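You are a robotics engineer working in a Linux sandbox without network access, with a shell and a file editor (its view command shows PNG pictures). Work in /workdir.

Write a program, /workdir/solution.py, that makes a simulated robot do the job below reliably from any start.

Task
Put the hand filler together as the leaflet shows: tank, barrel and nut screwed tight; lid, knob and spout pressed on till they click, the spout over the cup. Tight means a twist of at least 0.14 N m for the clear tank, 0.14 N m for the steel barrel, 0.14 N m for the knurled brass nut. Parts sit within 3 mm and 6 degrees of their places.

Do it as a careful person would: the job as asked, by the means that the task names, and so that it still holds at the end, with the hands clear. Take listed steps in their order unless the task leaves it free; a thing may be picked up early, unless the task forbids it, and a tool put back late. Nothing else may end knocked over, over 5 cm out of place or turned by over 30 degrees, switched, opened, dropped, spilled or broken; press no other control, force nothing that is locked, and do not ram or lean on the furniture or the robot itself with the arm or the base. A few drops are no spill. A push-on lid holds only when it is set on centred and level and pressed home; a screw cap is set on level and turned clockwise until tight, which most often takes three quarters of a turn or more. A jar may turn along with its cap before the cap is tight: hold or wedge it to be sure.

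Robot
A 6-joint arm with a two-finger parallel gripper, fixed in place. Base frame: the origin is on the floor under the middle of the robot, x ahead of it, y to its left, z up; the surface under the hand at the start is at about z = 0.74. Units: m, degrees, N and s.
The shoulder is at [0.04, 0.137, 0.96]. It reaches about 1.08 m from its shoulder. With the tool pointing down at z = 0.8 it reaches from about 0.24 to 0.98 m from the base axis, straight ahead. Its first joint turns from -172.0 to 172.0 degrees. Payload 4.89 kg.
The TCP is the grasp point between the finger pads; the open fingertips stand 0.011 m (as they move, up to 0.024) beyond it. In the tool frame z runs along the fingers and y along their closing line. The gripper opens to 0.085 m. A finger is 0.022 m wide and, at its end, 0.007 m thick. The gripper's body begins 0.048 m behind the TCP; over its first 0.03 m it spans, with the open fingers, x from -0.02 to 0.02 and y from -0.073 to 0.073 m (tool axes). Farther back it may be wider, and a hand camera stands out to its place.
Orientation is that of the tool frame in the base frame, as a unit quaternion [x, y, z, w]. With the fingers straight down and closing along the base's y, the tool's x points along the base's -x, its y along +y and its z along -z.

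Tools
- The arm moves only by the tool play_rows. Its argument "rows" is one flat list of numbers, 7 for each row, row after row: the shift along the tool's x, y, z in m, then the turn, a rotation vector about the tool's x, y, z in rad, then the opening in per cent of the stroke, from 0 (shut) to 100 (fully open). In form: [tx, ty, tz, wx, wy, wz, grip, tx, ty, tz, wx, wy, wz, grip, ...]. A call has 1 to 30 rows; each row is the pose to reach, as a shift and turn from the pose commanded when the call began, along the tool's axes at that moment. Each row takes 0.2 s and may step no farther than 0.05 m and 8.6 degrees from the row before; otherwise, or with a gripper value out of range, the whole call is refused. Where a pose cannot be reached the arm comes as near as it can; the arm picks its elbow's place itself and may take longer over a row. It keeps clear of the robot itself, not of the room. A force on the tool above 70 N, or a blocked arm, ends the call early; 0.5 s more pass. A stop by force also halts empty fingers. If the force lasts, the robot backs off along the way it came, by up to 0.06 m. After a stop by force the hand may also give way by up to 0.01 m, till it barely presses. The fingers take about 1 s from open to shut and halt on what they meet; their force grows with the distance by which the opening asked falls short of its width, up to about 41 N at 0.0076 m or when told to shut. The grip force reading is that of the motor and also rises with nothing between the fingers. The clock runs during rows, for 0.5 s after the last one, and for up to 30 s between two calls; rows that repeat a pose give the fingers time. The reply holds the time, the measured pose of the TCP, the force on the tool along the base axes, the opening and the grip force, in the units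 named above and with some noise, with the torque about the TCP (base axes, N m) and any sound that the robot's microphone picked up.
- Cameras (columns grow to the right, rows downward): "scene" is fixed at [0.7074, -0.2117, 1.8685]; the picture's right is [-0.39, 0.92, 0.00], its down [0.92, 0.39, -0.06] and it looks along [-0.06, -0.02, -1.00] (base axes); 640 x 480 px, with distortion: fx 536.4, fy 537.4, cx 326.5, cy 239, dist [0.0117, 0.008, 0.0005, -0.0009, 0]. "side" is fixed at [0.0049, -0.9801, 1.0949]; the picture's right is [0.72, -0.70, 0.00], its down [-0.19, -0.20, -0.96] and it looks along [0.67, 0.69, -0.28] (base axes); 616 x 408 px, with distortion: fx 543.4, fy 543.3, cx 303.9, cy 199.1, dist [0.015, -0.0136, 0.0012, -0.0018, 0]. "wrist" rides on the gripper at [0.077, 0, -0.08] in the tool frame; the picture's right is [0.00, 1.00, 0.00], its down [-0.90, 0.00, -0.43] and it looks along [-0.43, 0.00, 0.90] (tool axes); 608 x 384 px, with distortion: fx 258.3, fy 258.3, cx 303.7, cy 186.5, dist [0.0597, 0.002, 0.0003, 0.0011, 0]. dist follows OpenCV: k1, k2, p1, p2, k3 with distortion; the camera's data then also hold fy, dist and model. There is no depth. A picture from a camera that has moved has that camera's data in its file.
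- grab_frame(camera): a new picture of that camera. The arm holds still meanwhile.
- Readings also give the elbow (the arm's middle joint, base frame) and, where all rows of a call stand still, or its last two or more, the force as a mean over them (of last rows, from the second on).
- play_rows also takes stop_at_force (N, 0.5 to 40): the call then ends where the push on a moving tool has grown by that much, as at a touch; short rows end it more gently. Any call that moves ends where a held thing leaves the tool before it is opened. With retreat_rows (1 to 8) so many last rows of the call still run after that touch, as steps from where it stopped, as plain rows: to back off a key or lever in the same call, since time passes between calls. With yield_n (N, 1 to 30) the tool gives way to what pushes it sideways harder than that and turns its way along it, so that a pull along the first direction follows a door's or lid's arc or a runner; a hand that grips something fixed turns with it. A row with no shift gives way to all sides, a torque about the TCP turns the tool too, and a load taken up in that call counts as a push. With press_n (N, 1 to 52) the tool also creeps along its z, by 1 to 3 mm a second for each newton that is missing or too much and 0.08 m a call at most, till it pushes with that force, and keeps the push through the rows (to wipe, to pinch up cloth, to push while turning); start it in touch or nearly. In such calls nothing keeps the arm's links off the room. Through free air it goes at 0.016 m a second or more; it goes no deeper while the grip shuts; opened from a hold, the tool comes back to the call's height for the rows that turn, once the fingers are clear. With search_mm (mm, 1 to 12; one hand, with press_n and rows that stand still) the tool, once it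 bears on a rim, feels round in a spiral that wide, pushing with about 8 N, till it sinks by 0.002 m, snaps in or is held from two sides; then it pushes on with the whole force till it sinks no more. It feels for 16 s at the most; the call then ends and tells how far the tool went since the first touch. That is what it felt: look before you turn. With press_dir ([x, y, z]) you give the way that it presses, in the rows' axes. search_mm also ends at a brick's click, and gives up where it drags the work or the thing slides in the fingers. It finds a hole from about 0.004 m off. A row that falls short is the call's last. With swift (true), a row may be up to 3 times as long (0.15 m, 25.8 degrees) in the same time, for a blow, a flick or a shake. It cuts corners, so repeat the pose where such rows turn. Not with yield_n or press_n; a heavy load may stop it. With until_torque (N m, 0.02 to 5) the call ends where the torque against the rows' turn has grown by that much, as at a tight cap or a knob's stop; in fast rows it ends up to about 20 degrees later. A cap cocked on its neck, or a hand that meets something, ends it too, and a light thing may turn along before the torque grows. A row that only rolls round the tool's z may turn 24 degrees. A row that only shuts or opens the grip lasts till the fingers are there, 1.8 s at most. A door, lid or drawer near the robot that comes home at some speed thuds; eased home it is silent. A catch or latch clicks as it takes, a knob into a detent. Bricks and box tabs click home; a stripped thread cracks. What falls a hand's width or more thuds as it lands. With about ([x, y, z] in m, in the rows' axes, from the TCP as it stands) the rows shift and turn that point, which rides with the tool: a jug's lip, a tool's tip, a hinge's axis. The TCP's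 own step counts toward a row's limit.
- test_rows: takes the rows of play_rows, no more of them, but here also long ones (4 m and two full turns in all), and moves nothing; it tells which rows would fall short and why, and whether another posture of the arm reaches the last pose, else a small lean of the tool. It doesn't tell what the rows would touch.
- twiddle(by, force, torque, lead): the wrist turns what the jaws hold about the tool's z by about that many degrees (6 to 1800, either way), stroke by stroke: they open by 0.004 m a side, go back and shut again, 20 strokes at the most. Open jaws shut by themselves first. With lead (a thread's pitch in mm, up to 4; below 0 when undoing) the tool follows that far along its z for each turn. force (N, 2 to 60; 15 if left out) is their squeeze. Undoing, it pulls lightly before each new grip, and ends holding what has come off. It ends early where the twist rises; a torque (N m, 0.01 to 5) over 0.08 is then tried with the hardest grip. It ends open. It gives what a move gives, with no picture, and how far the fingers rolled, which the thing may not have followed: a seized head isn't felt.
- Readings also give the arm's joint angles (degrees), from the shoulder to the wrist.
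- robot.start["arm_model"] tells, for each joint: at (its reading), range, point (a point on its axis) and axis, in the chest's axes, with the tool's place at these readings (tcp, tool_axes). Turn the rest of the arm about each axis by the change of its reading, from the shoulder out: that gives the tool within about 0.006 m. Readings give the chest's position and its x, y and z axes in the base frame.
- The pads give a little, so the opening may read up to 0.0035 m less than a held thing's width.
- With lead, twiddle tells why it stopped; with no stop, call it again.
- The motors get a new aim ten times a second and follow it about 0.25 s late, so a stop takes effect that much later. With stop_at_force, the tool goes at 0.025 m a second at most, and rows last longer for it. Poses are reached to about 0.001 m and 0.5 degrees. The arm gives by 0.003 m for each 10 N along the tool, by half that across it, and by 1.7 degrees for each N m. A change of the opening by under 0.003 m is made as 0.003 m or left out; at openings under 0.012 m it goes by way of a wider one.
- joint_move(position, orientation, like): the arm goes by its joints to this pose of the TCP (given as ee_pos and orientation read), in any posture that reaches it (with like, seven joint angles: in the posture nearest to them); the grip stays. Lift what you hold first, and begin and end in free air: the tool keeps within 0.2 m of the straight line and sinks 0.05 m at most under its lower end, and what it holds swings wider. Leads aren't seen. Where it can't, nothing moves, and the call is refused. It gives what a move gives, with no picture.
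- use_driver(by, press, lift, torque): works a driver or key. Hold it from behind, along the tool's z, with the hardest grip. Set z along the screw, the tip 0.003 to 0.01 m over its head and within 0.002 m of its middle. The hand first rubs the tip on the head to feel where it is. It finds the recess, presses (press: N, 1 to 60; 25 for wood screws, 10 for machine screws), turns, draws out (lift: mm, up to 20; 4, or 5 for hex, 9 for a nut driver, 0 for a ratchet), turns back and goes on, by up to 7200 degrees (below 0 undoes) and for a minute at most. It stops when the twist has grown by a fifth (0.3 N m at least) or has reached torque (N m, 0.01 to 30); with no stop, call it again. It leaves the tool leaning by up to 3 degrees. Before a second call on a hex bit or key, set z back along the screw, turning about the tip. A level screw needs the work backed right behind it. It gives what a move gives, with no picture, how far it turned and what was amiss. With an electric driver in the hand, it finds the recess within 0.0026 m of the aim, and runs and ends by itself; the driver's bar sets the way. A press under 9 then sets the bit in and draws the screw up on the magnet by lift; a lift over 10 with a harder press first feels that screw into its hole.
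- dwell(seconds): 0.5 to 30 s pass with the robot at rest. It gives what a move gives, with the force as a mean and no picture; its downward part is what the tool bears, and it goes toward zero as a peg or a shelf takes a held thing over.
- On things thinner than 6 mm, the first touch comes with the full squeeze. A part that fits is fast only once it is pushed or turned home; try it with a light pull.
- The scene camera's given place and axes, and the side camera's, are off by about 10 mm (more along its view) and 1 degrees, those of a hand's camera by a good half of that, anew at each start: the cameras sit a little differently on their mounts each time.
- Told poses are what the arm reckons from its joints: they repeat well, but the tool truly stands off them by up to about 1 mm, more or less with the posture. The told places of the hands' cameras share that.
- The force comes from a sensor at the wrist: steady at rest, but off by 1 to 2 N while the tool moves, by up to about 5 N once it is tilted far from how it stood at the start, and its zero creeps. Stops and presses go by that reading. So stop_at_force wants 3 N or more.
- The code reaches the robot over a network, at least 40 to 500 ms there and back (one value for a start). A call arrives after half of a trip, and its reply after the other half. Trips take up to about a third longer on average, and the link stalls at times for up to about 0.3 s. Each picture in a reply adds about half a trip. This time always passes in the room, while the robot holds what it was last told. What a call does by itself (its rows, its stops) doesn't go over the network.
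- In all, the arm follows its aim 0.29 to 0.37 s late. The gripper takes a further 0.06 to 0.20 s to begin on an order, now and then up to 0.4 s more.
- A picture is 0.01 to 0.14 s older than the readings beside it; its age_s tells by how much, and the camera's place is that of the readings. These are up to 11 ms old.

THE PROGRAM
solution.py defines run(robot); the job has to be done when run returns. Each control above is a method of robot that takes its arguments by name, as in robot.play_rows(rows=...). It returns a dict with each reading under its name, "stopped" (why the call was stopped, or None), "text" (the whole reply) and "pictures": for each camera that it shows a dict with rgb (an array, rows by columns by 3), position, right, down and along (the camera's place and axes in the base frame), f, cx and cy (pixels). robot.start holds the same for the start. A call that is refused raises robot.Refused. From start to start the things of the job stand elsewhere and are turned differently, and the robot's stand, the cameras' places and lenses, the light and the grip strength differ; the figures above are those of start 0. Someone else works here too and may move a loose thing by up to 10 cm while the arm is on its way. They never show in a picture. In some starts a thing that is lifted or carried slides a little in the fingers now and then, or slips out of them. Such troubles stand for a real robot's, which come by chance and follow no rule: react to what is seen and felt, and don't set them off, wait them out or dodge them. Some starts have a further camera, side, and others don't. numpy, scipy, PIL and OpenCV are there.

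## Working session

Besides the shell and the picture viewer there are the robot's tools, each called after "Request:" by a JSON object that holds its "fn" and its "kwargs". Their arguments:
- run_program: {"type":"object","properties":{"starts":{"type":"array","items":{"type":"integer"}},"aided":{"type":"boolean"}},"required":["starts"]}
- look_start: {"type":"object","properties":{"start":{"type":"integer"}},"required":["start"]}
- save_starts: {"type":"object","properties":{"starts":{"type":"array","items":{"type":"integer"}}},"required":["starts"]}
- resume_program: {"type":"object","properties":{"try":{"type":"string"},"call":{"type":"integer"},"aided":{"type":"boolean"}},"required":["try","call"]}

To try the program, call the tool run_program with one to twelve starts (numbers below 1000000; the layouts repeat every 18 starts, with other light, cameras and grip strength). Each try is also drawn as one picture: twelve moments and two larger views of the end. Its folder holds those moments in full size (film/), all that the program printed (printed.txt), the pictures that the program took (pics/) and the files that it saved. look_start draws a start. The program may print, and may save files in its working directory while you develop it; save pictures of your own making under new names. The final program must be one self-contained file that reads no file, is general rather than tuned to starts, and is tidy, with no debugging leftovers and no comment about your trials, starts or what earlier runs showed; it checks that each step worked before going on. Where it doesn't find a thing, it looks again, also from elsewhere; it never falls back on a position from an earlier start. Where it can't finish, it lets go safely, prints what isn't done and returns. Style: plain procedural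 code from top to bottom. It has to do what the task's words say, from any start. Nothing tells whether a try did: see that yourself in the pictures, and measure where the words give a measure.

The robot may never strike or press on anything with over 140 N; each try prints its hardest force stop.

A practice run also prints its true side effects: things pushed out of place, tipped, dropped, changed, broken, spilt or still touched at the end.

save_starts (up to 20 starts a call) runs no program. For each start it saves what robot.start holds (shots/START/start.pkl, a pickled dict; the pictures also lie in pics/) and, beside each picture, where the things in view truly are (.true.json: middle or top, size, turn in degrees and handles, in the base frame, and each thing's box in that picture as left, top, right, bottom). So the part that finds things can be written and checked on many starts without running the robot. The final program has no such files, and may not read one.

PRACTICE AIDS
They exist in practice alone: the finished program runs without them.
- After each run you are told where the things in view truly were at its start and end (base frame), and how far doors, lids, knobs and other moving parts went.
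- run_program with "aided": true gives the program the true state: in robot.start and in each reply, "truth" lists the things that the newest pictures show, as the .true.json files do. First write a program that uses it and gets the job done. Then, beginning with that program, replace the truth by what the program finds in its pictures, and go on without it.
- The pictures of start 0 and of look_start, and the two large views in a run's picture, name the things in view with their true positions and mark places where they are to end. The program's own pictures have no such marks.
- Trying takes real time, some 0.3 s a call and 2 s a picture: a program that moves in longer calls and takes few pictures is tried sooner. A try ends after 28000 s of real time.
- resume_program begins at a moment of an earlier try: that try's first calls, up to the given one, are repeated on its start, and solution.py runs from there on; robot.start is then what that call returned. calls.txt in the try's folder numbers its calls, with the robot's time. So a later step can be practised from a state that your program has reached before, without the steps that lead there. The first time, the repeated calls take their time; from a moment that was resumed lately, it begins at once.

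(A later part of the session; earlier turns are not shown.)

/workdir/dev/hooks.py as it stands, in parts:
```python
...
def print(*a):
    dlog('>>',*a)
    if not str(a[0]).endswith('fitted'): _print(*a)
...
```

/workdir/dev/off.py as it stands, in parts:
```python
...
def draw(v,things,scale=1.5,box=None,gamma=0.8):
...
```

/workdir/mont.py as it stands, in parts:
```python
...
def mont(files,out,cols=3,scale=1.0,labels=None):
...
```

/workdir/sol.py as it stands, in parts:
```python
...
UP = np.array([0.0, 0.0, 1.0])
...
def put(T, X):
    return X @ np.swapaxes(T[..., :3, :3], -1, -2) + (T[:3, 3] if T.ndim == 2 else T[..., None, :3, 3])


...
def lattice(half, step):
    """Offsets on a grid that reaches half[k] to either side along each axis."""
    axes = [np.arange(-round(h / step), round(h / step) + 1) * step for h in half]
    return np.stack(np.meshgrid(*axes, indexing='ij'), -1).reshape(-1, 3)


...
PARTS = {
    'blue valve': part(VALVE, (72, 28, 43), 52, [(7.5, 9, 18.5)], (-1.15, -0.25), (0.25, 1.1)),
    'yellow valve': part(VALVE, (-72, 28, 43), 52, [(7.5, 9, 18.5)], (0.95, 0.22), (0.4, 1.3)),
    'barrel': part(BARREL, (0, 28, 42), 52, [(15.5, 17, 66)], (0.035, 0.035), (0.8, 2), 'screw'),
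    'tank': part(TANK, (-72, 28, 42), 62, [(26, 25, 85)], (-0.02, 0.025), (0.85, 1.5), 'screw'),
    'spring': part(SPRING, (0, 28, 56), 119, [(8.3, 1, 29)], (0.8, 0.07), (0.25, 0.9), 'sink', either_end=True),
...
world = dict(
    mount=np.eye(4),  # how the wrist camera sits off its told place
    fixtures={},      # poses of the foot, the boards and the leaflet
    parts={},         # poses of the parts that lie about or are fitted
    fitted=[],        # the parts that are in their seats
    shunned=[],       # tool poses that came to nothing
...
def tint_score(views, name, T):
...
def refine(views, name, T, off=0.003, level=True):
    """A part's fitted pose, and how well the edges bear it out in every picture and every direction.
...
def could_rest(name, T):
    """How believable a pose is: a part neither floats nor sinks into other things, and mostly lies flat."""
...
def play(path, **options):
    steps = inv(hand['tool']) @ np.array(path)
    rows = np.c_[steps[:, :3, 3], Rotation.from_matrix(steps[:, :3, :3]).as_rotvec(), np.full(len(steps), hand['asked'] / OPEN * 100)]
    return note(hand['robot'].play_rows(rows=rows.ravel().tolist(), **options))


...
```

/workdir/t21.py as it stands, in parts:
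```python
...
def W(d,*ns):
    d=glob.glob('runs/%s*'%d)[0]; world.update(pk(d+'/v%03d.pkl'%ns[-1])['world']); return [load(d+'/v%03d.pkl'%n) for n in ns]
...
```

View /workdir/v/a.png

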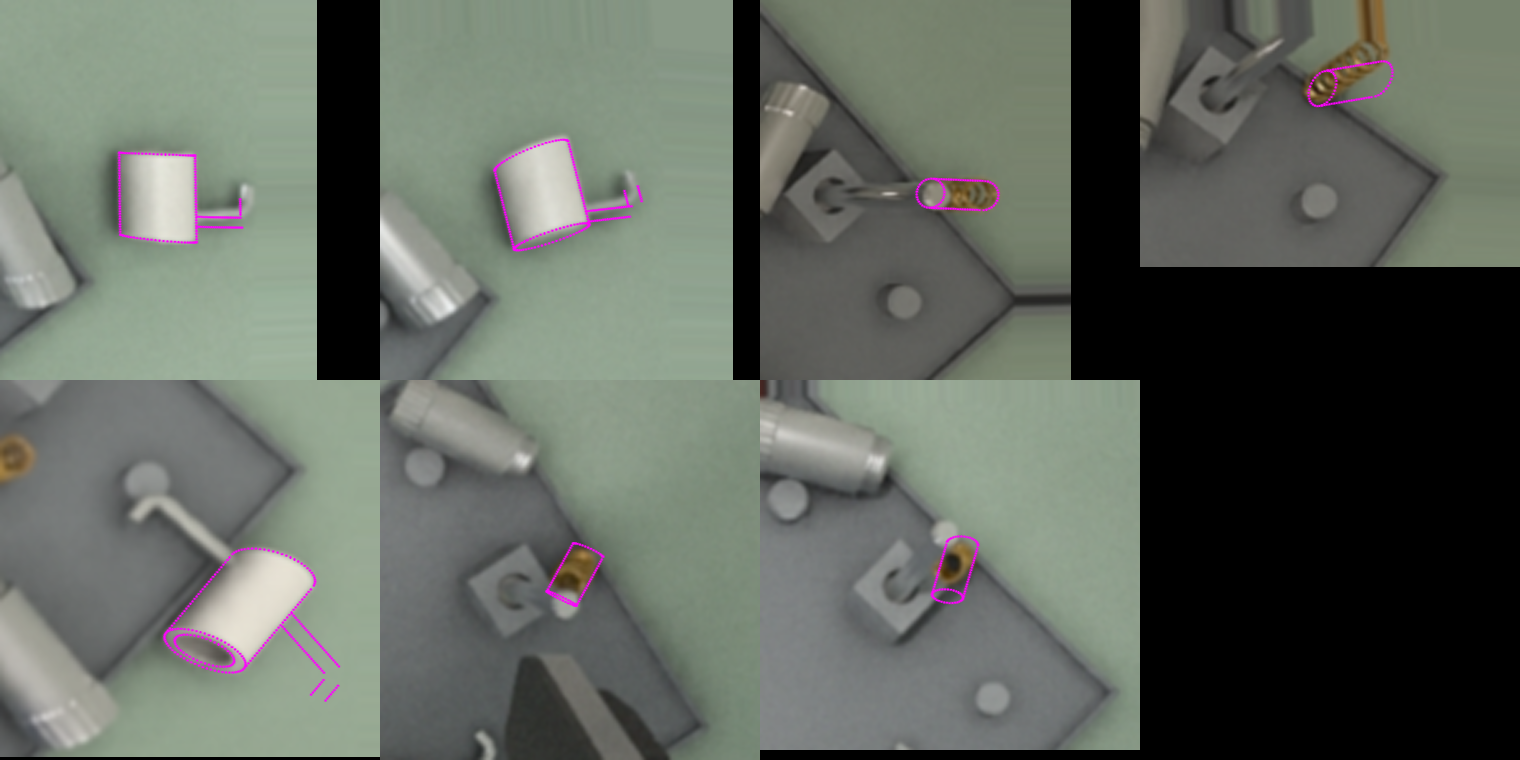

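Request:
{"fn": "run_program", "kwargs": {"starts": [109,111,112,114,115,126,128,131,136,138], "aided": true}}

```text
start 109: the program ran to its end; ended at 1119 s after 405 calls; force stops 0; side effects: none; picture: runs/030_start109/film.png
truly, at the start (base frame, m): filler foot middle [0.305, 0.541, 0.766], turned 73.0 degrees; yellow valve middle [0.073, 0.425, 0.749], turned 112.0 degrees; blue valve middle [0.579, 0.424, 0.749], turned 87.0 degrees; green strainer middle [0.073, 0.684, 0.776], turned -42.0 degrees; brass spring middle [0.632, 0.577, 0.761], turned -126.0 degrees; piston middle [0.625, 0.668, 0.789], turned 0.0 degrees; red stop ring middle [0.512, 0.536, 0.752], turned 89.0 degrees; orange drip cup middle [0.104, 0.582, 0.764], turned -122.0 degrees; clear tank middle [-0.011, 0.768, 0.766], turned -92.0 degrees; black tank lid middle [0.015, 0.555, 0.759], turned 74.0 degrees; steel barrel middle [0.691, 0.697, 0.762], turned 169.0 degrees; knurled brass nut middle [0.648, 0.499, 0.754], turned 136.0 degrees; black palm knob middle [0.681, 0.371, 0.751], turned -110.0 degrees; white spout middle [0.747, 0.795, 0.75], turned 54.0 degrees
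truly, at the end (base frame, m): filler foot middle [0.305, 0.541, 0.766], turned 73.0 degrees; yellow valve middle [0.258, 0.48, 0.792], turned 83.0 degrees; blue valve middle [0.3, 0.618, 0.792], turned 55.0 degrees; green strainer middle [0.257, 0.479, 0.836], turned -80.0 degrees; brass spring middle [0.277, 0.549, 0.811], turned -121.0 degrees; piston middle [0.279, 0.548, 0.867], turned 13.0 degrees; red stop ring middle [0.279, 0.548, 0.871], turned 148.0 degrees; orange drip cup middle [0.359, 0.6, 0.765], turned -123.0 degrees; clear tank middle [0.257, 0.48, 0.825], turned -114.0 degrees; black tank lid middle [0.257, 0.48, 0.873], turned 50.0 degrees; steel barrel middle [0.278, 0.549, 0.821], turned -144.0 degrees; knurled brass nut middle [0.278, 0.549, 0.857], turned -15.0 degrees; black palm knob middle [0.279, 0.548, 0.907], turned -74.0 degrees; white spout middle [0.324, 0.61, 0.805], turned 72.0 degrees; hand filler leaflet middle [0.266, 0.856, 0.873], turned -1.0 degrees; filler fittings board middle [0.625, 0.583, 0.755], turned 0.0 degrees
END calls 405 clock 1119.2 cpu 128 fitted 13

start 111: the program ran to its end; ended at 1409 s after 496 calls; force stops 0; side effects: none; picture: runs/030_start111/film.png
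truly, at the start (base frame, m): filler foot middle [0.384, 0.563, 0.766], turned 107.0 degrees; yellow valve middle [0.098, 0.443, 0.753], turned -80.0 degrees; blue valve middle [0.565, 0.413, 0.749], turned 75.0 degrees; green strainer middle [0.055, 0.633, 0.776], turned -67.0 degrees; brass spring middle [0.562, 0.581, 0.761], turned -114.0 degrees; piston middle [0.673, 0.677, 0.789], turned -2.0 degrees; red stop ring middle [0.825, 0.659, 0.746], turned -35.0 degrees; orange drip cup middle [-0.031, 0.594, 0.764], turned -97.0 degrees; clear tank middle [0.022, 0.741, 0.766], turned -99.0 degrees; black tank lid middle [-0.001, 0.516, 0.759], turned 41.0 degrees; steel barrel middle [0.623, 0.698, 0.763], turned -73.0 degrees; knurled brass nut middle [0.65, 0.488, 0.754], turned 113.0 degrees; black palm knob middle [0.558, 0.34, 0.751], turned -38.0 degrees; white spout middle [0.755, 0.593, 0.756], turned -105.0 degrees
truly, at the end (base frame, m): filler foot middle [0.383, 0.562, 0.766], turned 106.0 degrees; yellow valve middle [0.376, 0.485, 0.792], turned -86.0 degrees; blue valve middle [0.337, 0.623, 0.792], turned 79.0 degrees; green strainer middle [0.376, 0.485, 0.836], turned -101.0 degrees; brass spring middle [0.357, 0.554, 0.811], turned -89.0 degrees; piston middle [0.357, 0.554, 0.867], turned 13.0 degrees; red stop ring middle [0.357, 0.554, 0.871], turned -13.0 degrees; orange drip cup middle [0.396, 0.641, 0.765], turned -149.0 degrees; clear tank middle [0.377, 0.485, 0.825], turned -119.0 degrees; black tank lid middle [0.377, 0.485, 0.873], turned 4.0 degrees; steel barrel middle [0.356, 0.554, 0.821], turned 128.0 degrees; knurled brass nut middle [0.356, 0.554, 0.857], turned -71.0 degrees; black palm knob middle [0.357, 0.554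, 0.907], turned -15.0 degrees; white spout middle [0.361, 0.63, 0.805], turned 105.0 degrees; hand filler leaflet middle [0.354, 0.861, 0.873], turned -1.0 degrees; filler fittings board middle [0.671, 0.592, 0.755], turned -2.0 degrees
yellow valve: the yellow valve left the fingers
barrel: the barrel left the fingers
ring: the arm did not get there: None
spout: the spout left the fingers
END calls 496 clock 1408.7 cpu 161 fitted 13

start 112: the program ran to its end; ended at 1180 s after 411 calls; force stops 0; side effects: none; picture: runs/030_start112/film.png
truly, at the start (base frame, m): filler foot middle [0.642, -0.316, 0.766], turned 175.0 degrees; yellow valve middle [0.513, 0.159, 0.755], turned 27.0 degrees; blue valve middle [0.406, -0.559, 0.749], turned -69.0 degrees; green strainer middle [0.741, 0.045, 0.776], turned -49.0 degrees; brass spring middle [0.699, -0.673, 0.761], turned -122.0 degrees; piston middle [0.724, -0.57, 0.789], turned -91.0 degrees; red stop ring middle [0.683, -0.623, 0.752], turned -108.0 degrees; orange drip cup middle [0.594, -0.114, 0.758], turned 173.0 degrees; clear tank middle [0.705, 0.131, 0.772], turned -133.0 degrees; black tank lid middle [0.572, 0.127, 0.759], turned -78.0 degrees; steel barrel middle [0.68, -0.462, 0.762], turned 160.0 degrees; knurled brass nut middle [0.345, -0.542, 0.748], turned 140.0 degrees; black palm knob middle [0.474, -0.714, 0.751], turned 42.0 degrees; white spout middle [0.572, -0.572, 0.756], turned 137.0 degrees; filler parts board middle [0.623, 0.076, 0.749], turned -78.0 degrees
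truly, at the end (base frame, m): filler foot middle [0.642, -0.316, 0.766], turned 175.0 degrees; yellow valve middle [0.712, -0.35, 0.792], turned -6.0 degrees; blue valve middle [0.568, -0.338, 0.792], turned -48.0 degrees; green strainer middle [0.711, -0.35, 0.836], turned -62.0 degrees; brass spring middle [0.64, -0.345, 0.811], turned -102.0 degrees; piston middle [0.64, -0.344, 0.867], turned -96.0 degrees; red stop ring middle [0.64, -0.344, 0.871], turned -98.0 degrees; orange drip cup middle [0.573, -0.277, 0.765], turned 149.0 degrees; clear tank middle [0.712, -0.35, 0.825], turned -83.0 degrees; black tank lid middle [0.712, -0.35, 0.873], turned -114.0 degrees; steel barrel middle [0.64, -0.344, 0.821], turned 137.0 degrees; knurled brass nut middle [0.64, -0.344, 0.857], turned -10.0 degrees; black palm knob middle [0.64, -0.344, 0.907], turned 81.0 degrees; white spout middle [0.569, -0.313, 0.805], turned 178.0 degrees; filler fittings board middle [0.639, -0.568, 0.755], turned -91.0 degrees; hand filler leaflet middle [0.92, -0.214, 0.873], turned -94.0 degrees
strainer: the fingers did not close on the strainer as they should
END calls 411 clock 1180.4 cpu 137 fitted 13

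start 114: the program ran to its end; ended at 1252 s after 419 calls; force stops 0; side effects: none; picture: runs/030_start114/film.png
truly, at the start (base frame, m): filler foot middle [0.346, 0.666, 0.766], turned 88.0 degrees; yellow valve middle [0.145, 0.476, 0.749], turned 75.0 degrees; blue valve middle [0.627, 0.507, 0.755], turned 104.0 degrees; green strainer middle [0.159, 0.713, 0.776], turned -154.0 degrees; brass spring middle [0.77, 0.573, 0.754], turned 91.0 degrees; piston middle [0.675, 0.718, 0.789], turned 0.0 degrees; red stop ring middle [0.627, 0.59, 0.752], turned -42.0 degrees; orange drip cup middle [0.213, 0.636, 0.758], turned -67.0 degrees; clear tank middle [0.044, 0.709, 0.772], turned -92.0 degrees; black tank lid middle [0.034, 0.596, 0.759], turned -23.0 degrees; steel barrel middle [0.673, 0.641, 0.762], turned -27.0 degrees; knurled brass nut middle [0.7, 0.45, 0.748], turned 24.0 degrees; black palm knob middle [0.538, 0.45, 0.751], turned 94.0 degrees; white spout middle [0.731, 0.616, 0.756], turned -84.0 degrees
truly, at the end (base frame, m): filler foot middle [0.346, 0.666, 0.766], turned 88.0 degrees; yellow valve middle [0.315, 0.595, 0.792], turned 41.0 degrees; blue valve middle [0.321, 0.739, 0.792], turned 137.0 degrees; green strainer middle [0.314, 0.595, 0.836], turned -166.0 degrees; brass spring middle [0.318, 0.667, 0.811], turned 83.0 degrees; piston middle [0.318, 0.667, 0.867], turned 11.0 degrees; red stop ring middle [0.318, 0.667, 0.871], turned -18.0 degrees; orange drip cup middle [0.382, 0.736, 0.765], turned -111.0 degrees; clear tank middle [0.315, 0.595, 0.825], turned 27.0 degrees; black tank lid middle [0.315, 0.595, 0.873], turned -47.0 degrees; steel barrel middle [0.318, 0.667, 0.821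], turned 73.0 degrees; knurled brass nut middle [0.318, 0.667, 0.857], turned -115.0 degrees; black palm knob middle [0.318, 0.667, 0.907], turned 119.0 degrees; white spout middle [0.346, 0.74, 0.805], turned 91.0 degrees; hand filler leaflet middle [0.328, 0.915, 0.873], turned -4.0 degrees; filler parts board middle [0.065, 0.633, 0.749], turned 0.0 degrees
END calls 419 clock 1251.7 cpu 130 fitted 13

start 115: the program ran to its end; ended at 4211 s after 1267 calls; force stops 0; side effects: none; picture: runs/030_start115/film.png
truly, at the start (base frame, m): filler foot middle [0.699, -0.339, 0.766], turned -8.0 degrees; yellow valve middle [0.597, -0.205, 0.749], turned 112.0 degrees; blue valve middle [0.574, -0.712, 0.755], turned 72.0 degrees; green strainer middle [0.666, -0.078, 0.776], turned -133.0 degrees; brass spring middle [0.741, -0.589, 0.755], turned -3.0 degrees; piston middle [0.741, -0.7, 0.789], turned -101.0 degrees; red stop ring middle [0.675, -0.652, 0.752], turned 9.0 degrees; orange drip cup middle [0.805, -0.212, 0.758], turned -2.0 degrees; clear tank middle [0.709, 0.074, 0.772], turned -106.0 degrees; black tank lid middle [0.622, 0.005, 0.759], turned 42.0 degrees; steel barrel middle [0.84, -0.683, 0.756], turned -110.0 degrees; knurled brass nut middle [0.562, -0.556, 0.755], turned 120.0 degrees; black palm knob middle [0.529, -0.754, 0.757], turned -159.0 degrees; white spout middle [0.625, -0.769, 0.758], turned -94.0 degrees
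truly, at the end (base frame, m): filler foot middle [0.699, -0.339, 0.766], turned -8.0 degrees; yellow valve middle [0.631, -0.301, 0.792], turned 109.0 degrees; blue valve middle [0.774, -0.321, 0.792], turned 95.0 degrees; green strainer middle [0.632, -0.302, 0.836], turned -155.0 degrees; brass spring middle [0.704, -0.311, 0.811], turned 135.0 degrees; piston middle [0.436, -0.417, 0.781], turned -108.0 degrees; red stop ring middle [0.675, -0.652, 0.752], turned 9.0 degrees; orange drip cup middle [0.805, -0.212, 0.758], turned -2.0 degrees; clear tank middle [0.632, -0.301, 0.825], turned -83.0 degrees; black tank lid middle [0.622, 0.005, 0.759], turned 42.0 degrees; steel barrel middle [0.703, -0.311, 0.821], turned 81.0 degrees; knurled brass nut middle [0.563, -0.556, 0.754], turned 121.0 degrees; black palm knob middle [0.529, -0.754, 0.757], turned -159.0 degrees; white spout middle [0.625, -0.769, 0.758], turned -94.0 degrees; filler fittings board middle [0.657, -0.683, 0.755], turned -101.0 degrees; hand filler leaflet middle [0.983, -0.377, 0.873], turned -91.0 degrees
barrel: the barrel left the fingers
piston: the fingers did not close on the piston as they should
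piston: the fingers did not close on the piston as they should
piston: the fingers did not close on the piston as they should
piston: the fingers did not close on the piston as they should
piston: the fingers did not close on the piston as they should
piston: the piston is not where it was
piston: the piston is not where it was
piston: the piston is not where it was
piston: the piston is not where it was
piston: the piston is not where it was
piston: the piston is not where it was
piston: the piston is not where it was
piston: the piston is not where it was
piston: the piston is not where it was
piston: the piston is not where it was
piston: the piston is not where it was
piston: the fingers did not close on the piston as they should
piston: the piston is not where it was
piston: the fingers did not close on the piston as they should
Stopped: the piston could not be fitted. Not done: piston, lid, nut, ring, knob, cup, spout
END calls 1267 clock 4210.6 cpu 1647 fitted 6

start 126: the program ran to its end; ended at 1375 s after 489 calls; force stops 0; side effects: none; picture: runs/030_start126/film.png
truly, at the start (base frame, m): filler foot middle [0.623, -0.283, 0.766], turned 134.0 degrees; yellow valve middle [0.535, 0.077, 0.749], turned 103.0 degrees; blue valve middle [0.597, -0.68, 0.755], turned 59.0 degrees; green strainer middle [0.771, -0.007, 0.776], turned -118.0 degrees; brass spring middle [0.835, -0.656, 0.765], turned 125.0 degrees; piston middle [0.782, -0.611, 0.789], turned -89.0 degrees; red stop ring middle [0.724, -0.499, 0.752], turned 24.0 degrees; orange drip cup middle [0.65, -0.05, 0.764], turned -21.0 degrees; clear tank middle [0.801, 0.116, 0.772], turned 137.0 degrees; black tank lid middle [0.652, 0.054, 0.759], turned -176.0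 degrees; steel barrel middle [0.77, -0.575, 0.762], turned -69.0 degrees; knurled brass nut middle [0.499, -0.505, 0.748], turned 86.0 degrees; black palm knob middle [0.531, -0.721, 0.751], turned 30.0 degrees; white spout middle [0.687, -0.693, 0.756], turned -30.0 degrees
truly, at the end (base frame, m): filler foot middle [0.623, -0.283, 0.766], turned 134.0 degrees; yellow valve middle [0.653, -0.354, 0.792], turned 63.0 degrees; blue valve middle [0.553, -0.252, 0.792], turned 70.0 degrees; green strainer middle [0.653, -0.354, 0.836], turned -154.0 degrees; brass spring middle [0.603, -0.304, 0.811], turned 148.0 degrees; piston middle [0.603, -0.303, 0.867], turned -80.0 degrees; red stop ring middle [0.603, -0.303, 0.871], turned 61.0 degrees; orange drip cup middle [0.597, -0.207, 0.765], turned -55.0 degrees; clear tank middle [0.653, -0.355, 0.825], turned -81.0 degrees; black tank lid middle [0.653, -0.355, 0.873], turned 143.0 degrees; steel barrel middle [0.603, -0.303, 0.821], turned 95.0 degrees; knurled brass nut middle [0.603, -0.303, 0.857], turned -66.0 degrees; black palm knob middle [0.602, -0.303, 0.907], turned 11.0 degrees; white spout middle [0.571, -0.233, 0.805], turned 134.0 degrees; filler parts board middle [0.696, 0.026, 0.749], turned -93.0 degrees; hand filler leaflet middle [0.956, -0.27, 0.873], turned -90.0 degrees
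spring: the spring is not where it was
piston: the fingers did not close on the piston as they should
piston: the fingers did not close on the piston as they should
END calls 489 clock 1374.6 cpu 220 fitted 13

start 128: the program ran to its end; ended at 1295 s after 456 calls; force stops 0; side effects: none; picture: runs/030_start128/film.png
truly, at the start (base frame, m): filler foot middle [0.633, 0.504, 0.766], turned 88.0 degrees; yellow valve middle [0.385, 0.594, 0.755], turned 83.0 degrees; blue valve middle [0.684, 0.25, 0.755], turned -10.0 degrees; green strainer middle [0.532, 0.727, 0.776], turned 121.0 degrees; brass spring middle [0.968, 0.16, 0.755], turned 19.0 degrees; piston middle [0.887, 0.328, 0.789], turned -54.0 degrees; red stop ring middle [0.796, 0.247, 0.752], turned 4.0 degrees; orange drip cup middle [0.399, 0.873, 0.758], turned 135.0 degrees; clear tank middle [0.46, 0.81, 0.772], turned 33.0 degrees; black tank lid middle [0.423, 0.638, 0.759], turned 139.0 degrees; steel barrel middle [0.733, 0.335, 0.763], turned -156.0 degrees; knurled brass nut middle [0.722, 0.213, 0.754], turned -156.0 degrees; black palm knob middle [0.852, 0.044, 0.751], turned 21.0 degrees; white spout middle [0.903, 0.262, 0.756], turned 65.0 degrees
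truly, at the end (base frame, m): filler foot middle [0.633, 0.504, 0.766], turned 88.0 degrees; yellow valve middle [0.602, 0.433, 0.792], turned -21.0 degrees; blue valve middle [0.607, 0.577, 0.792], turned 41.0 degrees; green strainer middle [0.602, 0.432, 0.836], turned 97.0 degrees; brass spring middle [0.605, 0.506, 0.811], turned 26.0 degrees; piston middle [0.605, 0.505, 0.867], turned -40.0 degrees; red stop ring middle [0.605, 0.505, 0.871], turned 17.0 degrees; orange drip cup middle [0.669, 0.575, 0.765], turned 85.0 degrees; clear tank middle [0.602, 0.433, 0.825], turned 36.0 degrees; black tank lid middle [0.602, 0.433, 0.873], turned 122.0 degrees; steel barrel middle [0.605, 0.505, 0.821], turned -27.0 degrees; knurled brass nut middle [0.605, 0.505, 0.857], turned -63.0 degrees; black palm knob middle [0.605, 0.505, 0.907], turned 52.0 degrees; white spout middle [0.633, 0.575, 0.805], turned 87.0 degrees; hand filler leaflet middle [0.77, 0.74, 0.873], turned -46.0 degrees; filler parts board middle [0.423, 0.685, 0.749], turned -45.0 degrees
blue valve: the fingers did not close on the blue valve as they should
END calls 456 clock 1294.7 cpu 159 fitted 13

start 131: the program ran to its end; ended at 1122 s after 391 calls; force stops 0; side effects: none; picture: runs/030_start131/film.png
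truly, at the start (base frame, m): filler foot middle [0.658, -0.262, 0.766], turned 174.0 degrees; yellow valve middle [0.531, 0.112, 0.755], turned 153.0 degrees; blue valve middle [0.513, -0.52, 0.755], turned 31.0 degrees; green strainer middle [0.688, 0.013, 0.776], turned -67.0 degrees; brass spring middle [0.612, -0.526, 0.761], turned -70.0 degrees; piston middle [0.718, -0.575, 0.789], turned -90.0 degrees; red stop ring middle [0.647, -0.661, 0.752], turned -11.0 degrees; orange drip cup middle [0.612, -0.066, 0.764], turned 144.0 degrees; clear tank middle [0.701, 0.111, 0.788], turned -87.0 degrees; black tank lid middle [0.602, 0.064, 0.759], turned -72.0 degrees; steel barrel middle [0.831, -0.527, 0.756], turned 3.0 degrees; knurled brass nut middle [0.525, -0.583, 0.754], turned 83.0 degrees; black palm knob middle [0.418, -0.444, 0.751], turned 107.0 degrees; white spout middle [0.748, -0.642, 0.756], turned -81.0 degrees
truly, at the end (base frame, m): filler foot middle [0.658, -0.262, 0.766], turned 174.0 degrees; yellow valve middle [0.726, -0.296, 0.792], turned 132.0 degrees; blue valve middle [0.584, -0.282, 0.792], turned -5.0 degrees; green strainer middle [0.726, -0.296, 0.836], turned -96.0 degrees; brass spring middle [0.655, -0.29, 0.811], turned -50.0 degrees; piston middle [0.655, -0.29, 0.867], turned -75.0 degrees; red stop ring middle [0.655, -0.29, 0.871], turned 11.0 degrees; orange drip cup middle [0.589, -0.22, 0.765], turned 117.0 degrees; clear tank middle [0.727, -0.297, 0.825], turned 69.0 degrees; black tank lid middle [0.727, -0.297, 0.873], turned -103.0 degrees; steel barrel middle [0.655, -0.29, 0.821], turned -33.0 degrees; knurled brass nut middle [0.655, -0.29, 0.857], turned -109.0 degrees; black palm knob middle [0.655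, -0.29, 0.907], turned 132.0 degrees; white spout middle [0.586, -0.257, 0.805], turned 173.0 degrees; filler fittings board middle [0.633, -0.575, 0.755], turned -90.0 degrees; hand filler leaflet middle [0.909, -0.263, 0.873], turned -92.0 degrees
END calls 391 clock 1121.6 cpu 133 fitted 13

start 136: the program ran to its end; ended at 1182 s after 398 calls; force stops 0; side effects: none; picture: runs/030_start136/film.png
truly, at the start (base frame, m): filler foot middle [0.584, -0.194, 0.766], turned 5.0 degrees; yellow valve middle [0.516, 0.084, 0.755], turned -40.0 degrees; blue valve middle [0.507, -0.572, 0.755], turned -2.0 degrees; green strainer middle [0.739, 0.085, 0.776], turned 16.0 degrees; brass spring middle [0.756, -0.61, 0.765], turned -58.0 degrees; piston middle [0.724, -0.479, 0.789], turned -92.0 degrees; red stop ring middle [0.64, -0.62, 0.746], turned -48.0 degrees; orange drip cup middle [0.649, 0.008, 0.764], turned -126.0 degrees; clear tank middle [0.715, 0.156, 0.788], turned -94.0 degrees; black tank lid middle [0.588, 0.105, 0.759], turned -62.0 degrees; steel barrel middle [0.741, -0.434, 0.763], turned -176.0 degrees; knurled brass nut middle [0.474, -0.372, 0.748], turned -153.0 degrees; black palm knob middle [0.562, -0.52, 0.757], turned 113.0 degrees; white spout middle [0.695, -0.558, 0.768], turned -92.0 degrees
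truly, at the end (base frame, m): filler foot middle [0.584, -0.193, 0.766], turned 5.0 degrees; yellow valve middle [0.51, -0.172, 0.792], turned -73.0 degrees; blue valve middle [0.654, -0.16, 0.792], turned 39.0 degrees; green strainer middle [0.509, -0.171, 0.836], turned -16.0 degrees; brass spring middle [0.582, -0.166, 0.811], turned -28.0 degrees; piston middle [0.582, -0.166, 0.867], turned -58.0 degrees; red stop ring middle [0.582, -0.165, 0.871], turned 17.0 degrees; orange drip cup middle [0.658, -0.222, 0.765], turned 172.0 degrees; clear tank middle [0.51, -0.172, 0.825], turned 56.0 degrees; black tank lid middle [0.51, -0.172, 0.873], turned -100.0 degrees; steel barrel middle [0.582, -0.165, 0.821], turned -76.0 degrees; knurled brass nut middle [0.582, -0.165, 0.857], turned 25.0 degrees; black palm knob middle [0.582, -0.166, 0.907], turned -173.0 degrees; white spout middle [0.655, -0.185, 0.805], turned 3.0 degrees; hand filler leaflet middle [0.917, -0.157, 0.873], turned -91.0 degrees; filler fittings board middle [0.639, -0.475, 0.755], turned -92.0 degrees
knob: the knob did not go into its seat
END calls 398 clock 1181.8 cpu 133 fitted 13

start 138: the program ran to its end; ended at 1223 s after 441 calls; force stops 0; side effects: none; picture: runs/030_start138/film.png
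truly, at the start (base frame, m): filler foot middle [0.603, -0.198, 0.766], turned -73.0 degrees; yellow valve middle [0.481, 0.019, 0.755], turned 178.0 degrees; blue valve middle [0.359, -0.545, 0.749], turned 17.0 degrees; green strainer middle [0.656, -0.002, 0.776], turned -146.0 degrees; brass spring middle [0.752, -0.486, 0.762], turned -18.0 degrees; piston middle [0.718, -0.475, 0.789], turned -90.0 degrees; red stop ring middle [0.762, -0.33, 0.746], turned -112.0 degrees; orange drip cup middle [0.585, 0.11, 0.764], turned -77.0 degrees; clear tank middle [0.812, 0.074, 0.765], turned -6.0 degrees; black tank lid middle [0.584, 0.18, 0.759], turned -102.0 degrees; steel barrel middle [0.743, -0.388, 0.761], turned -145.0 degrees; knurled brass nut middle [0.529, -0.451, 0.754], turned 125.0 degrees; black palm knob middle [0.529, -0.578, 0.757], turned 162.0 degrees; white spout middle [0.627, -0.541, 0.756], turned 7.0 degrees
truly, at the end (base frame, m): filler foot middle [0.603, -0.197, 0.766], turned -74.0 degrees; yellow valve middle [0.609, -0.121, 0.792], turned 159.0 degrees; blue valve middle [0.65, -0.259, 0.792], turned 16.0 degrees; green strainer middle [0.609, -0.121, 0.836], turned -160.0 degrees; brass spring middle [0.63, -0.189, 0.811], turned -27.0 degrees; piston middle [0.63, -0.189, 0.867], turned -70.0 degrees; red stop ring middle [0.63, -0.189, 0.871], turned -52.0 degrees; orange drip cup middle [0.59, -0.276, 0.765], turned -120.0 degrees; clear tank middle [0.61, -0.121, 0.825], turned -31.0 degrees; black tank lid middle [0.61, -0.121, 0.873], turned -133.0 degrees; steel barrel middle [0.63, -0.19, 0.821], turned -42.0 degrees; knurled brass nut middle [0.63, -0.19, 0.857], turned -18.0 degrees; black palm knob middle [0.63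, -0.189, 0.907], turned -134.0 degrees; white spout middle [0.626, -0.266, 0.805], turned -74.0 degrees; filler fittings board middle [0.633, -0.475, 0.755], turned -90.0 degrees; hand filler leaflet middle [0.915, -0.149, 0.873], turned -94.0 degrees
END calls 441 clock 1223.2 cpu 143 fitted 13
```

```bash
cd /workdir; grep -v -E "check |fit_part" runs/030_start115/log.txt | sed -e 's/ lean / L/g; s/  */ /g; s/play_rows //' | awk '/strainer: fitted/{f=1} f' | cut -c1-140 | head -60; echo; grep -v -E "check |fit_part" runs/030_start126/log.txt | sed -e 's/ lean / L/g; s/  */ /g; s/play_rows //' | awk '/strainer: fitted/{f=1} /piston: fitted/{f=0} f' | cut -c1-140 | head -50
```

```text
 237 717 >> strainer: fitted
 242 732 study -> piston 0.22 err [-1.3 0.5 0.6] L1/0 v66 
 242 732 plan_fitting -> None 
 242 732 plan_standing -> merit 8.8 slant 24 tilt 23>24 side 7.5 tipz 55.2 r 0.97 tgt L0 
 244 738 prelook 0.29 shift [ 0.1 0.2 -0. ] err [-1.2 0.7 0.6] L1/0 v67
 248 745 pick -> gap 12.0 F [ 0.6 0.2 -0.6] 
 252 757 ~ stopped in row 7: touch F [0.8 0.6 1.4] gap 12.0 
 252 757 lower -> left 7.1 F [0.8 0.6 1.4] 
 258 767 study -> piston 0.04 err [-0.6 -0.2 0.6] L1/0 v69 
 258 767 study -> piston 0.12 err [ 132.6 -128.6 -0.4] L2/0 v69 
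 258 767 study -> piston 0.05 err [ 11.7 30.5 -32.8] L93/0 v69 
 258 767 survey (0,)
 274 794 find_fixture -> parts board 0.41 err [-0.9 -0.4 0. ] 
 274 794 find_fixture -> fittings board 0.47 (6s)
 274 794 find_parts -> cup:2 lid:3 ring:2 nut:2 knob:2 spout:3 piston:9 (13s)
 279 834 study -> piston 0.14 err [ 288.7 -360.4 4.6] L0/0 v79 
 279 834 study -> piston 0.18 err [ 288.2 -361.3 2.8] L0/0 v79 
 279 834 study -> piston 0.12 err [ 239.9 -231.5 5.6] L0/0 v79 
 283 849 study -> ring 0.41 err [ 0.7 -0.7 0.3] L180/0 v81 
 283 849 study -> piston 0.21 err [ 236.5 -188.2 7.4] L1/0 v81 
 283 849 study -> piston 0.19 err [ 237. -188.7 7. ] L0/0 v81 
 283 849 study -> piston 0.10 err [ 213. -241.9 5.3] L180/0 v81 
 283 849 plan_fitting -> merit 14.3 slant 0 tilt 1>0 side 7.5 tipz 54.2 r 0.86 tgt L0 
 285 861 prelook 0.15 shift [-0.1 0. -0. ] err [ 236.4 -188.1 7.4] L1/0 v82
 289 868 >> piston: the fingers did not close on the piston as they should
 294 877 study -> ring 0.36 err [ 0.7 -0.5 0.5] L180/0 v84 
 294 877 study -> piston 0.13 err [ 228.2 -190.7 9.7] L16/0 v84 
 294 877 study -> piston 0.12 err [ 235.1 -226.7 6.4] L17/0 v84 
 294 877 study -> piston 0.12 err [ 165.4 -164.9 6.6] L2/0 v84 
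 294 877 survey (0,)
 310 908 find_fixture -> parts board 0.40 err [-0.8 -0.6 0. ] 
 310 908 find_fixture -> fittings board 0.47 (7s)
 310 908 find_parts -> cup:2 lid:3 ring:2 nut:2 knob:2 spout:3 piston:9 (13s)
 315 950 study -> piston 0.17 err [ 288.3 -360.7 2.8] L0/0 v94 
 315 950 study -> piston 0.16 err [ 311.1 -289.1 6.1] L0/0 v94 
 315 950 study -> piston 0.17 err [ 288.2 -361.4 4.4] L1/0 v94 
 315 950 plan_fitting -> None 
 315 950 plan_standing -> merit 5.1 slant 35 tilt 35>35 side 7.5 tipz 56.0 r 1.02 tgt L0 
 318 966 prelook 0.13 shift [-0.1 0.2 -0. ] err [ 288.2 -360.6 2.8] L0/0 v95
 322 973 >> piston: the fingers did not close on the piston as they should
 328 990 study -> piston 0.14 err [ 288.2 -361.2 2.8] L0/0 v97 
 328 990 study -> piston 0.15 err [ 311.7 -290.6 6.8] L0/0 v97 
 328 990 study -> piston 0.15 err [ 288.3 -361.3 2.7] L1/0 v97 
 328 990 survey (0,)
 344 1020 find_fixture -> parts board 0.40 err [-0.8 -0.6 0. ] 
 344 1020 find_fixture -> fittings board 0.46 (8s)
 344 1020 find_parts -> cup:2 lid:3 ring:2 nut:2 knob:2 spout:3 piston:9 (14s)
 348 1058 study -> piston 0.12 err [ 288.1 -361.1 2. ] L0/0 v107 
 348 1058 study -> piston 0.10 err [ 235.6 -233.6 6.4] L0/0 v107 
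 348 1058 study -> piston 0.09 err [ 235.2 -235.4 6.3] L0/0 v107 
 353 1083 study -> piston 0.08 err [155.4 295.6 0.1] L148/0 v109 
 353 1083 study -> piston 0.11 err [145.5 298.4 6.4] L0/0 v109 
 353 1083 study -> piston 0.09 err [187. 424.9 6.3] L0/0 v109 
 357 1104 study -> ring 0.43 err [ 0.6 -0.5 0.9] L0/0 v111 
 357 1104 study -> piston 0.15 err [ 228.4 -190.5 8.9] L17/0 v111 
 357 1104 study -> piston 0.10 err [ 340.5 -296.5 -27.9] L94/0 v111 
 357 1104 study -> piston 0.09 err [ 338.8 -171.6 -28.1] L93/0 v111 
 357 1104 plan_fitting -> None 
 357 1104 plan_standing -> merit 10.8 slant 12 tilt 5>12 side 7.5 tipz 54.5 r 0.85 tgt L0 
 359 1118 prelook 0.17 shift [-0.3 -0. -0. ] err [ 228.1 -190.5 8.9] L17/0 v112

 216 655 >> strainer: fitted
 221 670 study -> piston 0.16 err [-8. 3.4 -1.5] L13/0 v63 
 221 670 study -> piston 0.37 err [-86.6 78.7 -2. ] L0/0 v63 
 221 670 study -> piston 0.19 err [-0.2 -0.1 1.5] L0/0 v63 
 225 684 study -> ring 0.48 err [-0.6 -0.2 -0.2] L179/0 v65 
 225 684 study -> piston 0.21 err [-86.9 78.4 -1.9] L1/0 v65 
 225 684 study -> piston 0.15 err [-163.1 76.1 -2.6] L15/0 v65 
 225 684 study -> piston 0.12 err [ 0.1 0. -2.4] L0/0 v65 
 225 684 plan_fitting -> merit 14.2 slant 0 tilt 1>0 side 7.5 tipz 54.2 r 0.83 tgt L0 
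 227 695 prelook 0.21 shift [ 0.1 -0.2 0. ] err [-86.9 78.2 -1.9] L1/0 v66
 231 702 >> piston: the fingers did not close on the piston as they should
 236 710 study -> ring 0.50 err [-0.7 -0. -0.5] L179/0 v68 
 236 710 study -> piston 0.16 err [-86.6 78.4 -1.8] L1/0 v68 
 236 710 study -> piston 0.20 err [ 0.2 -0.4 0.4] L0/0 v68 
 236 710 study -> piston 0.20 err [ 0.2 -0.4 0.4] L0/0 v68 
 236 710 plan_fitting -> merit 13.9 slant 0 tilt 1>0 side 7.5 tipz 54.2 r 0.83 tgt L0 
 238 720 prelook 0.20 shift [ 0.1 -0.3 0. ] err [-86.5 78.1 -1.8] L1/0 v69
 242 727 >> piston: the fingers did not close on the piston as they should
 247 735 study -> ring 0.58 err [-0.5 -0.3 -0.7] L0/0 v71 
 247 735 study -> piston 0.13 err [-86.6 78.2 -2. ] L1/0 v71 
 247 735 study -> piston 0.11 err [-212.3 85.4 -35.5] L90/0 v71 
 247 735 study -> piston 0.11 err [-212.3 85.4 -35.5] L90/0 v71 
 247 735 survey (0,)
 263 762 find_fixture -> parts board 0.48 err [ 0.2 -0.2 0. ] 
 263 762 find_fixture -> fittings board 0.51 
 263 762 find_parts -> cup:2 lid:3 ring:2 nut:2 knob:3 spout:2 piston:8 (10s)
 268 795 study -> ring 0.34 err [-0.2 -0.6 -0. ] L180/0 v81 
 268 795 study -> piston 0.08 err [-43.5 106.1 -4.4] L30/0 v81 
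 268 795 study -> piston 0.10 err [-85.9 77.6 -2.2] L0/0 v81 
 268 795 study -> piston 0.10 err [-85.9 77.6 -2.2] L0/0 v81 
 272 808 study -> piston 0.10 err [-180.2 85.3 -2.8] L0/0 v83 
 272 808 study -> piston 0.12 err [-223. 85. -35.7] L91/0 v83 
 272 808 study -> piston 0.11 err [-217.7 82.9 -35.8] L96/0 v83 
 276 823 study -> piston 0.23 err [-0.8 0.4 -0.4] L0/0 v85 
 276 823 plan_fitting -> merit 12.1 slant 12 tilt 12>12 side 7.5 tipz 54.5 r 0.94 tgt L0 
 278 830 prelook 0.28 shift [-0. -0.2 0. ] err [-0.8 0.2 -0.4] L0/0 v86
 282 838 pick -> gap 12.0 F [0.3 0.9 0.3] 
 286 848 aim_at_seat -> hold err [ 0.6 -0.8 0.5] L0/0 v87 
 287 853 ~ stopped in row 22: touch F [1.5 0.1 1.6] gap 12.0 
 287 853 lower -> left 2.4 F [1.5 0.1 1.6] 
 294 865 study -> piston 0.16 err [-0.1 -1.6 1. ] L0/0 v89 
 294 865 locate -> off seat [-0. -0.2 1.2] 
```

```bash
cd /workdir && cat > t32.py <<'E'
from t21 import *
ims=[]
for r,v in (('030_start115',68),('030_start115',69),('030_start115',81),('030_start115',82),('030_start126',62),('030_start126',63),('030_start126',65),('030_start126',66)):
    w=W(r,v)[0]; T=world['parts']['piston']; p=put(T,UP*.04)
    if (r,v)==('030_start126',63) or (r,v)==('030_start126',62): T=pk('runs/030_start126/v064.pkl')['world']['parts']['piston']; p=(p+put(T,UP*.04))/2
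    ims.append(draw(w,[],400,p+lattice((.035,.035,.045),.035) if v not in (62,63) else p+lattice((.07,.07,.07),.07)))
    ims.append(draw(w,[(PARTS['piston']['body'],T)],400,p+lattice((.035,.035,.045),.035) if v not in (62,63) else p+lattice((.07,.07,.07),.07)))
mont(ims,'v/a.png',4)
vs=W('030_start115',68,69); T=world['parts']['piston']; A,s=refine(vs,'piston',T); print(s,tint_score(vs,'piston',A),could_rest('piston',A))
E
OMP_NUM_THREADS=1 python t32.py
```

```text
0.34378488829543286 0.01391593196523673 0.9917972388515636
```

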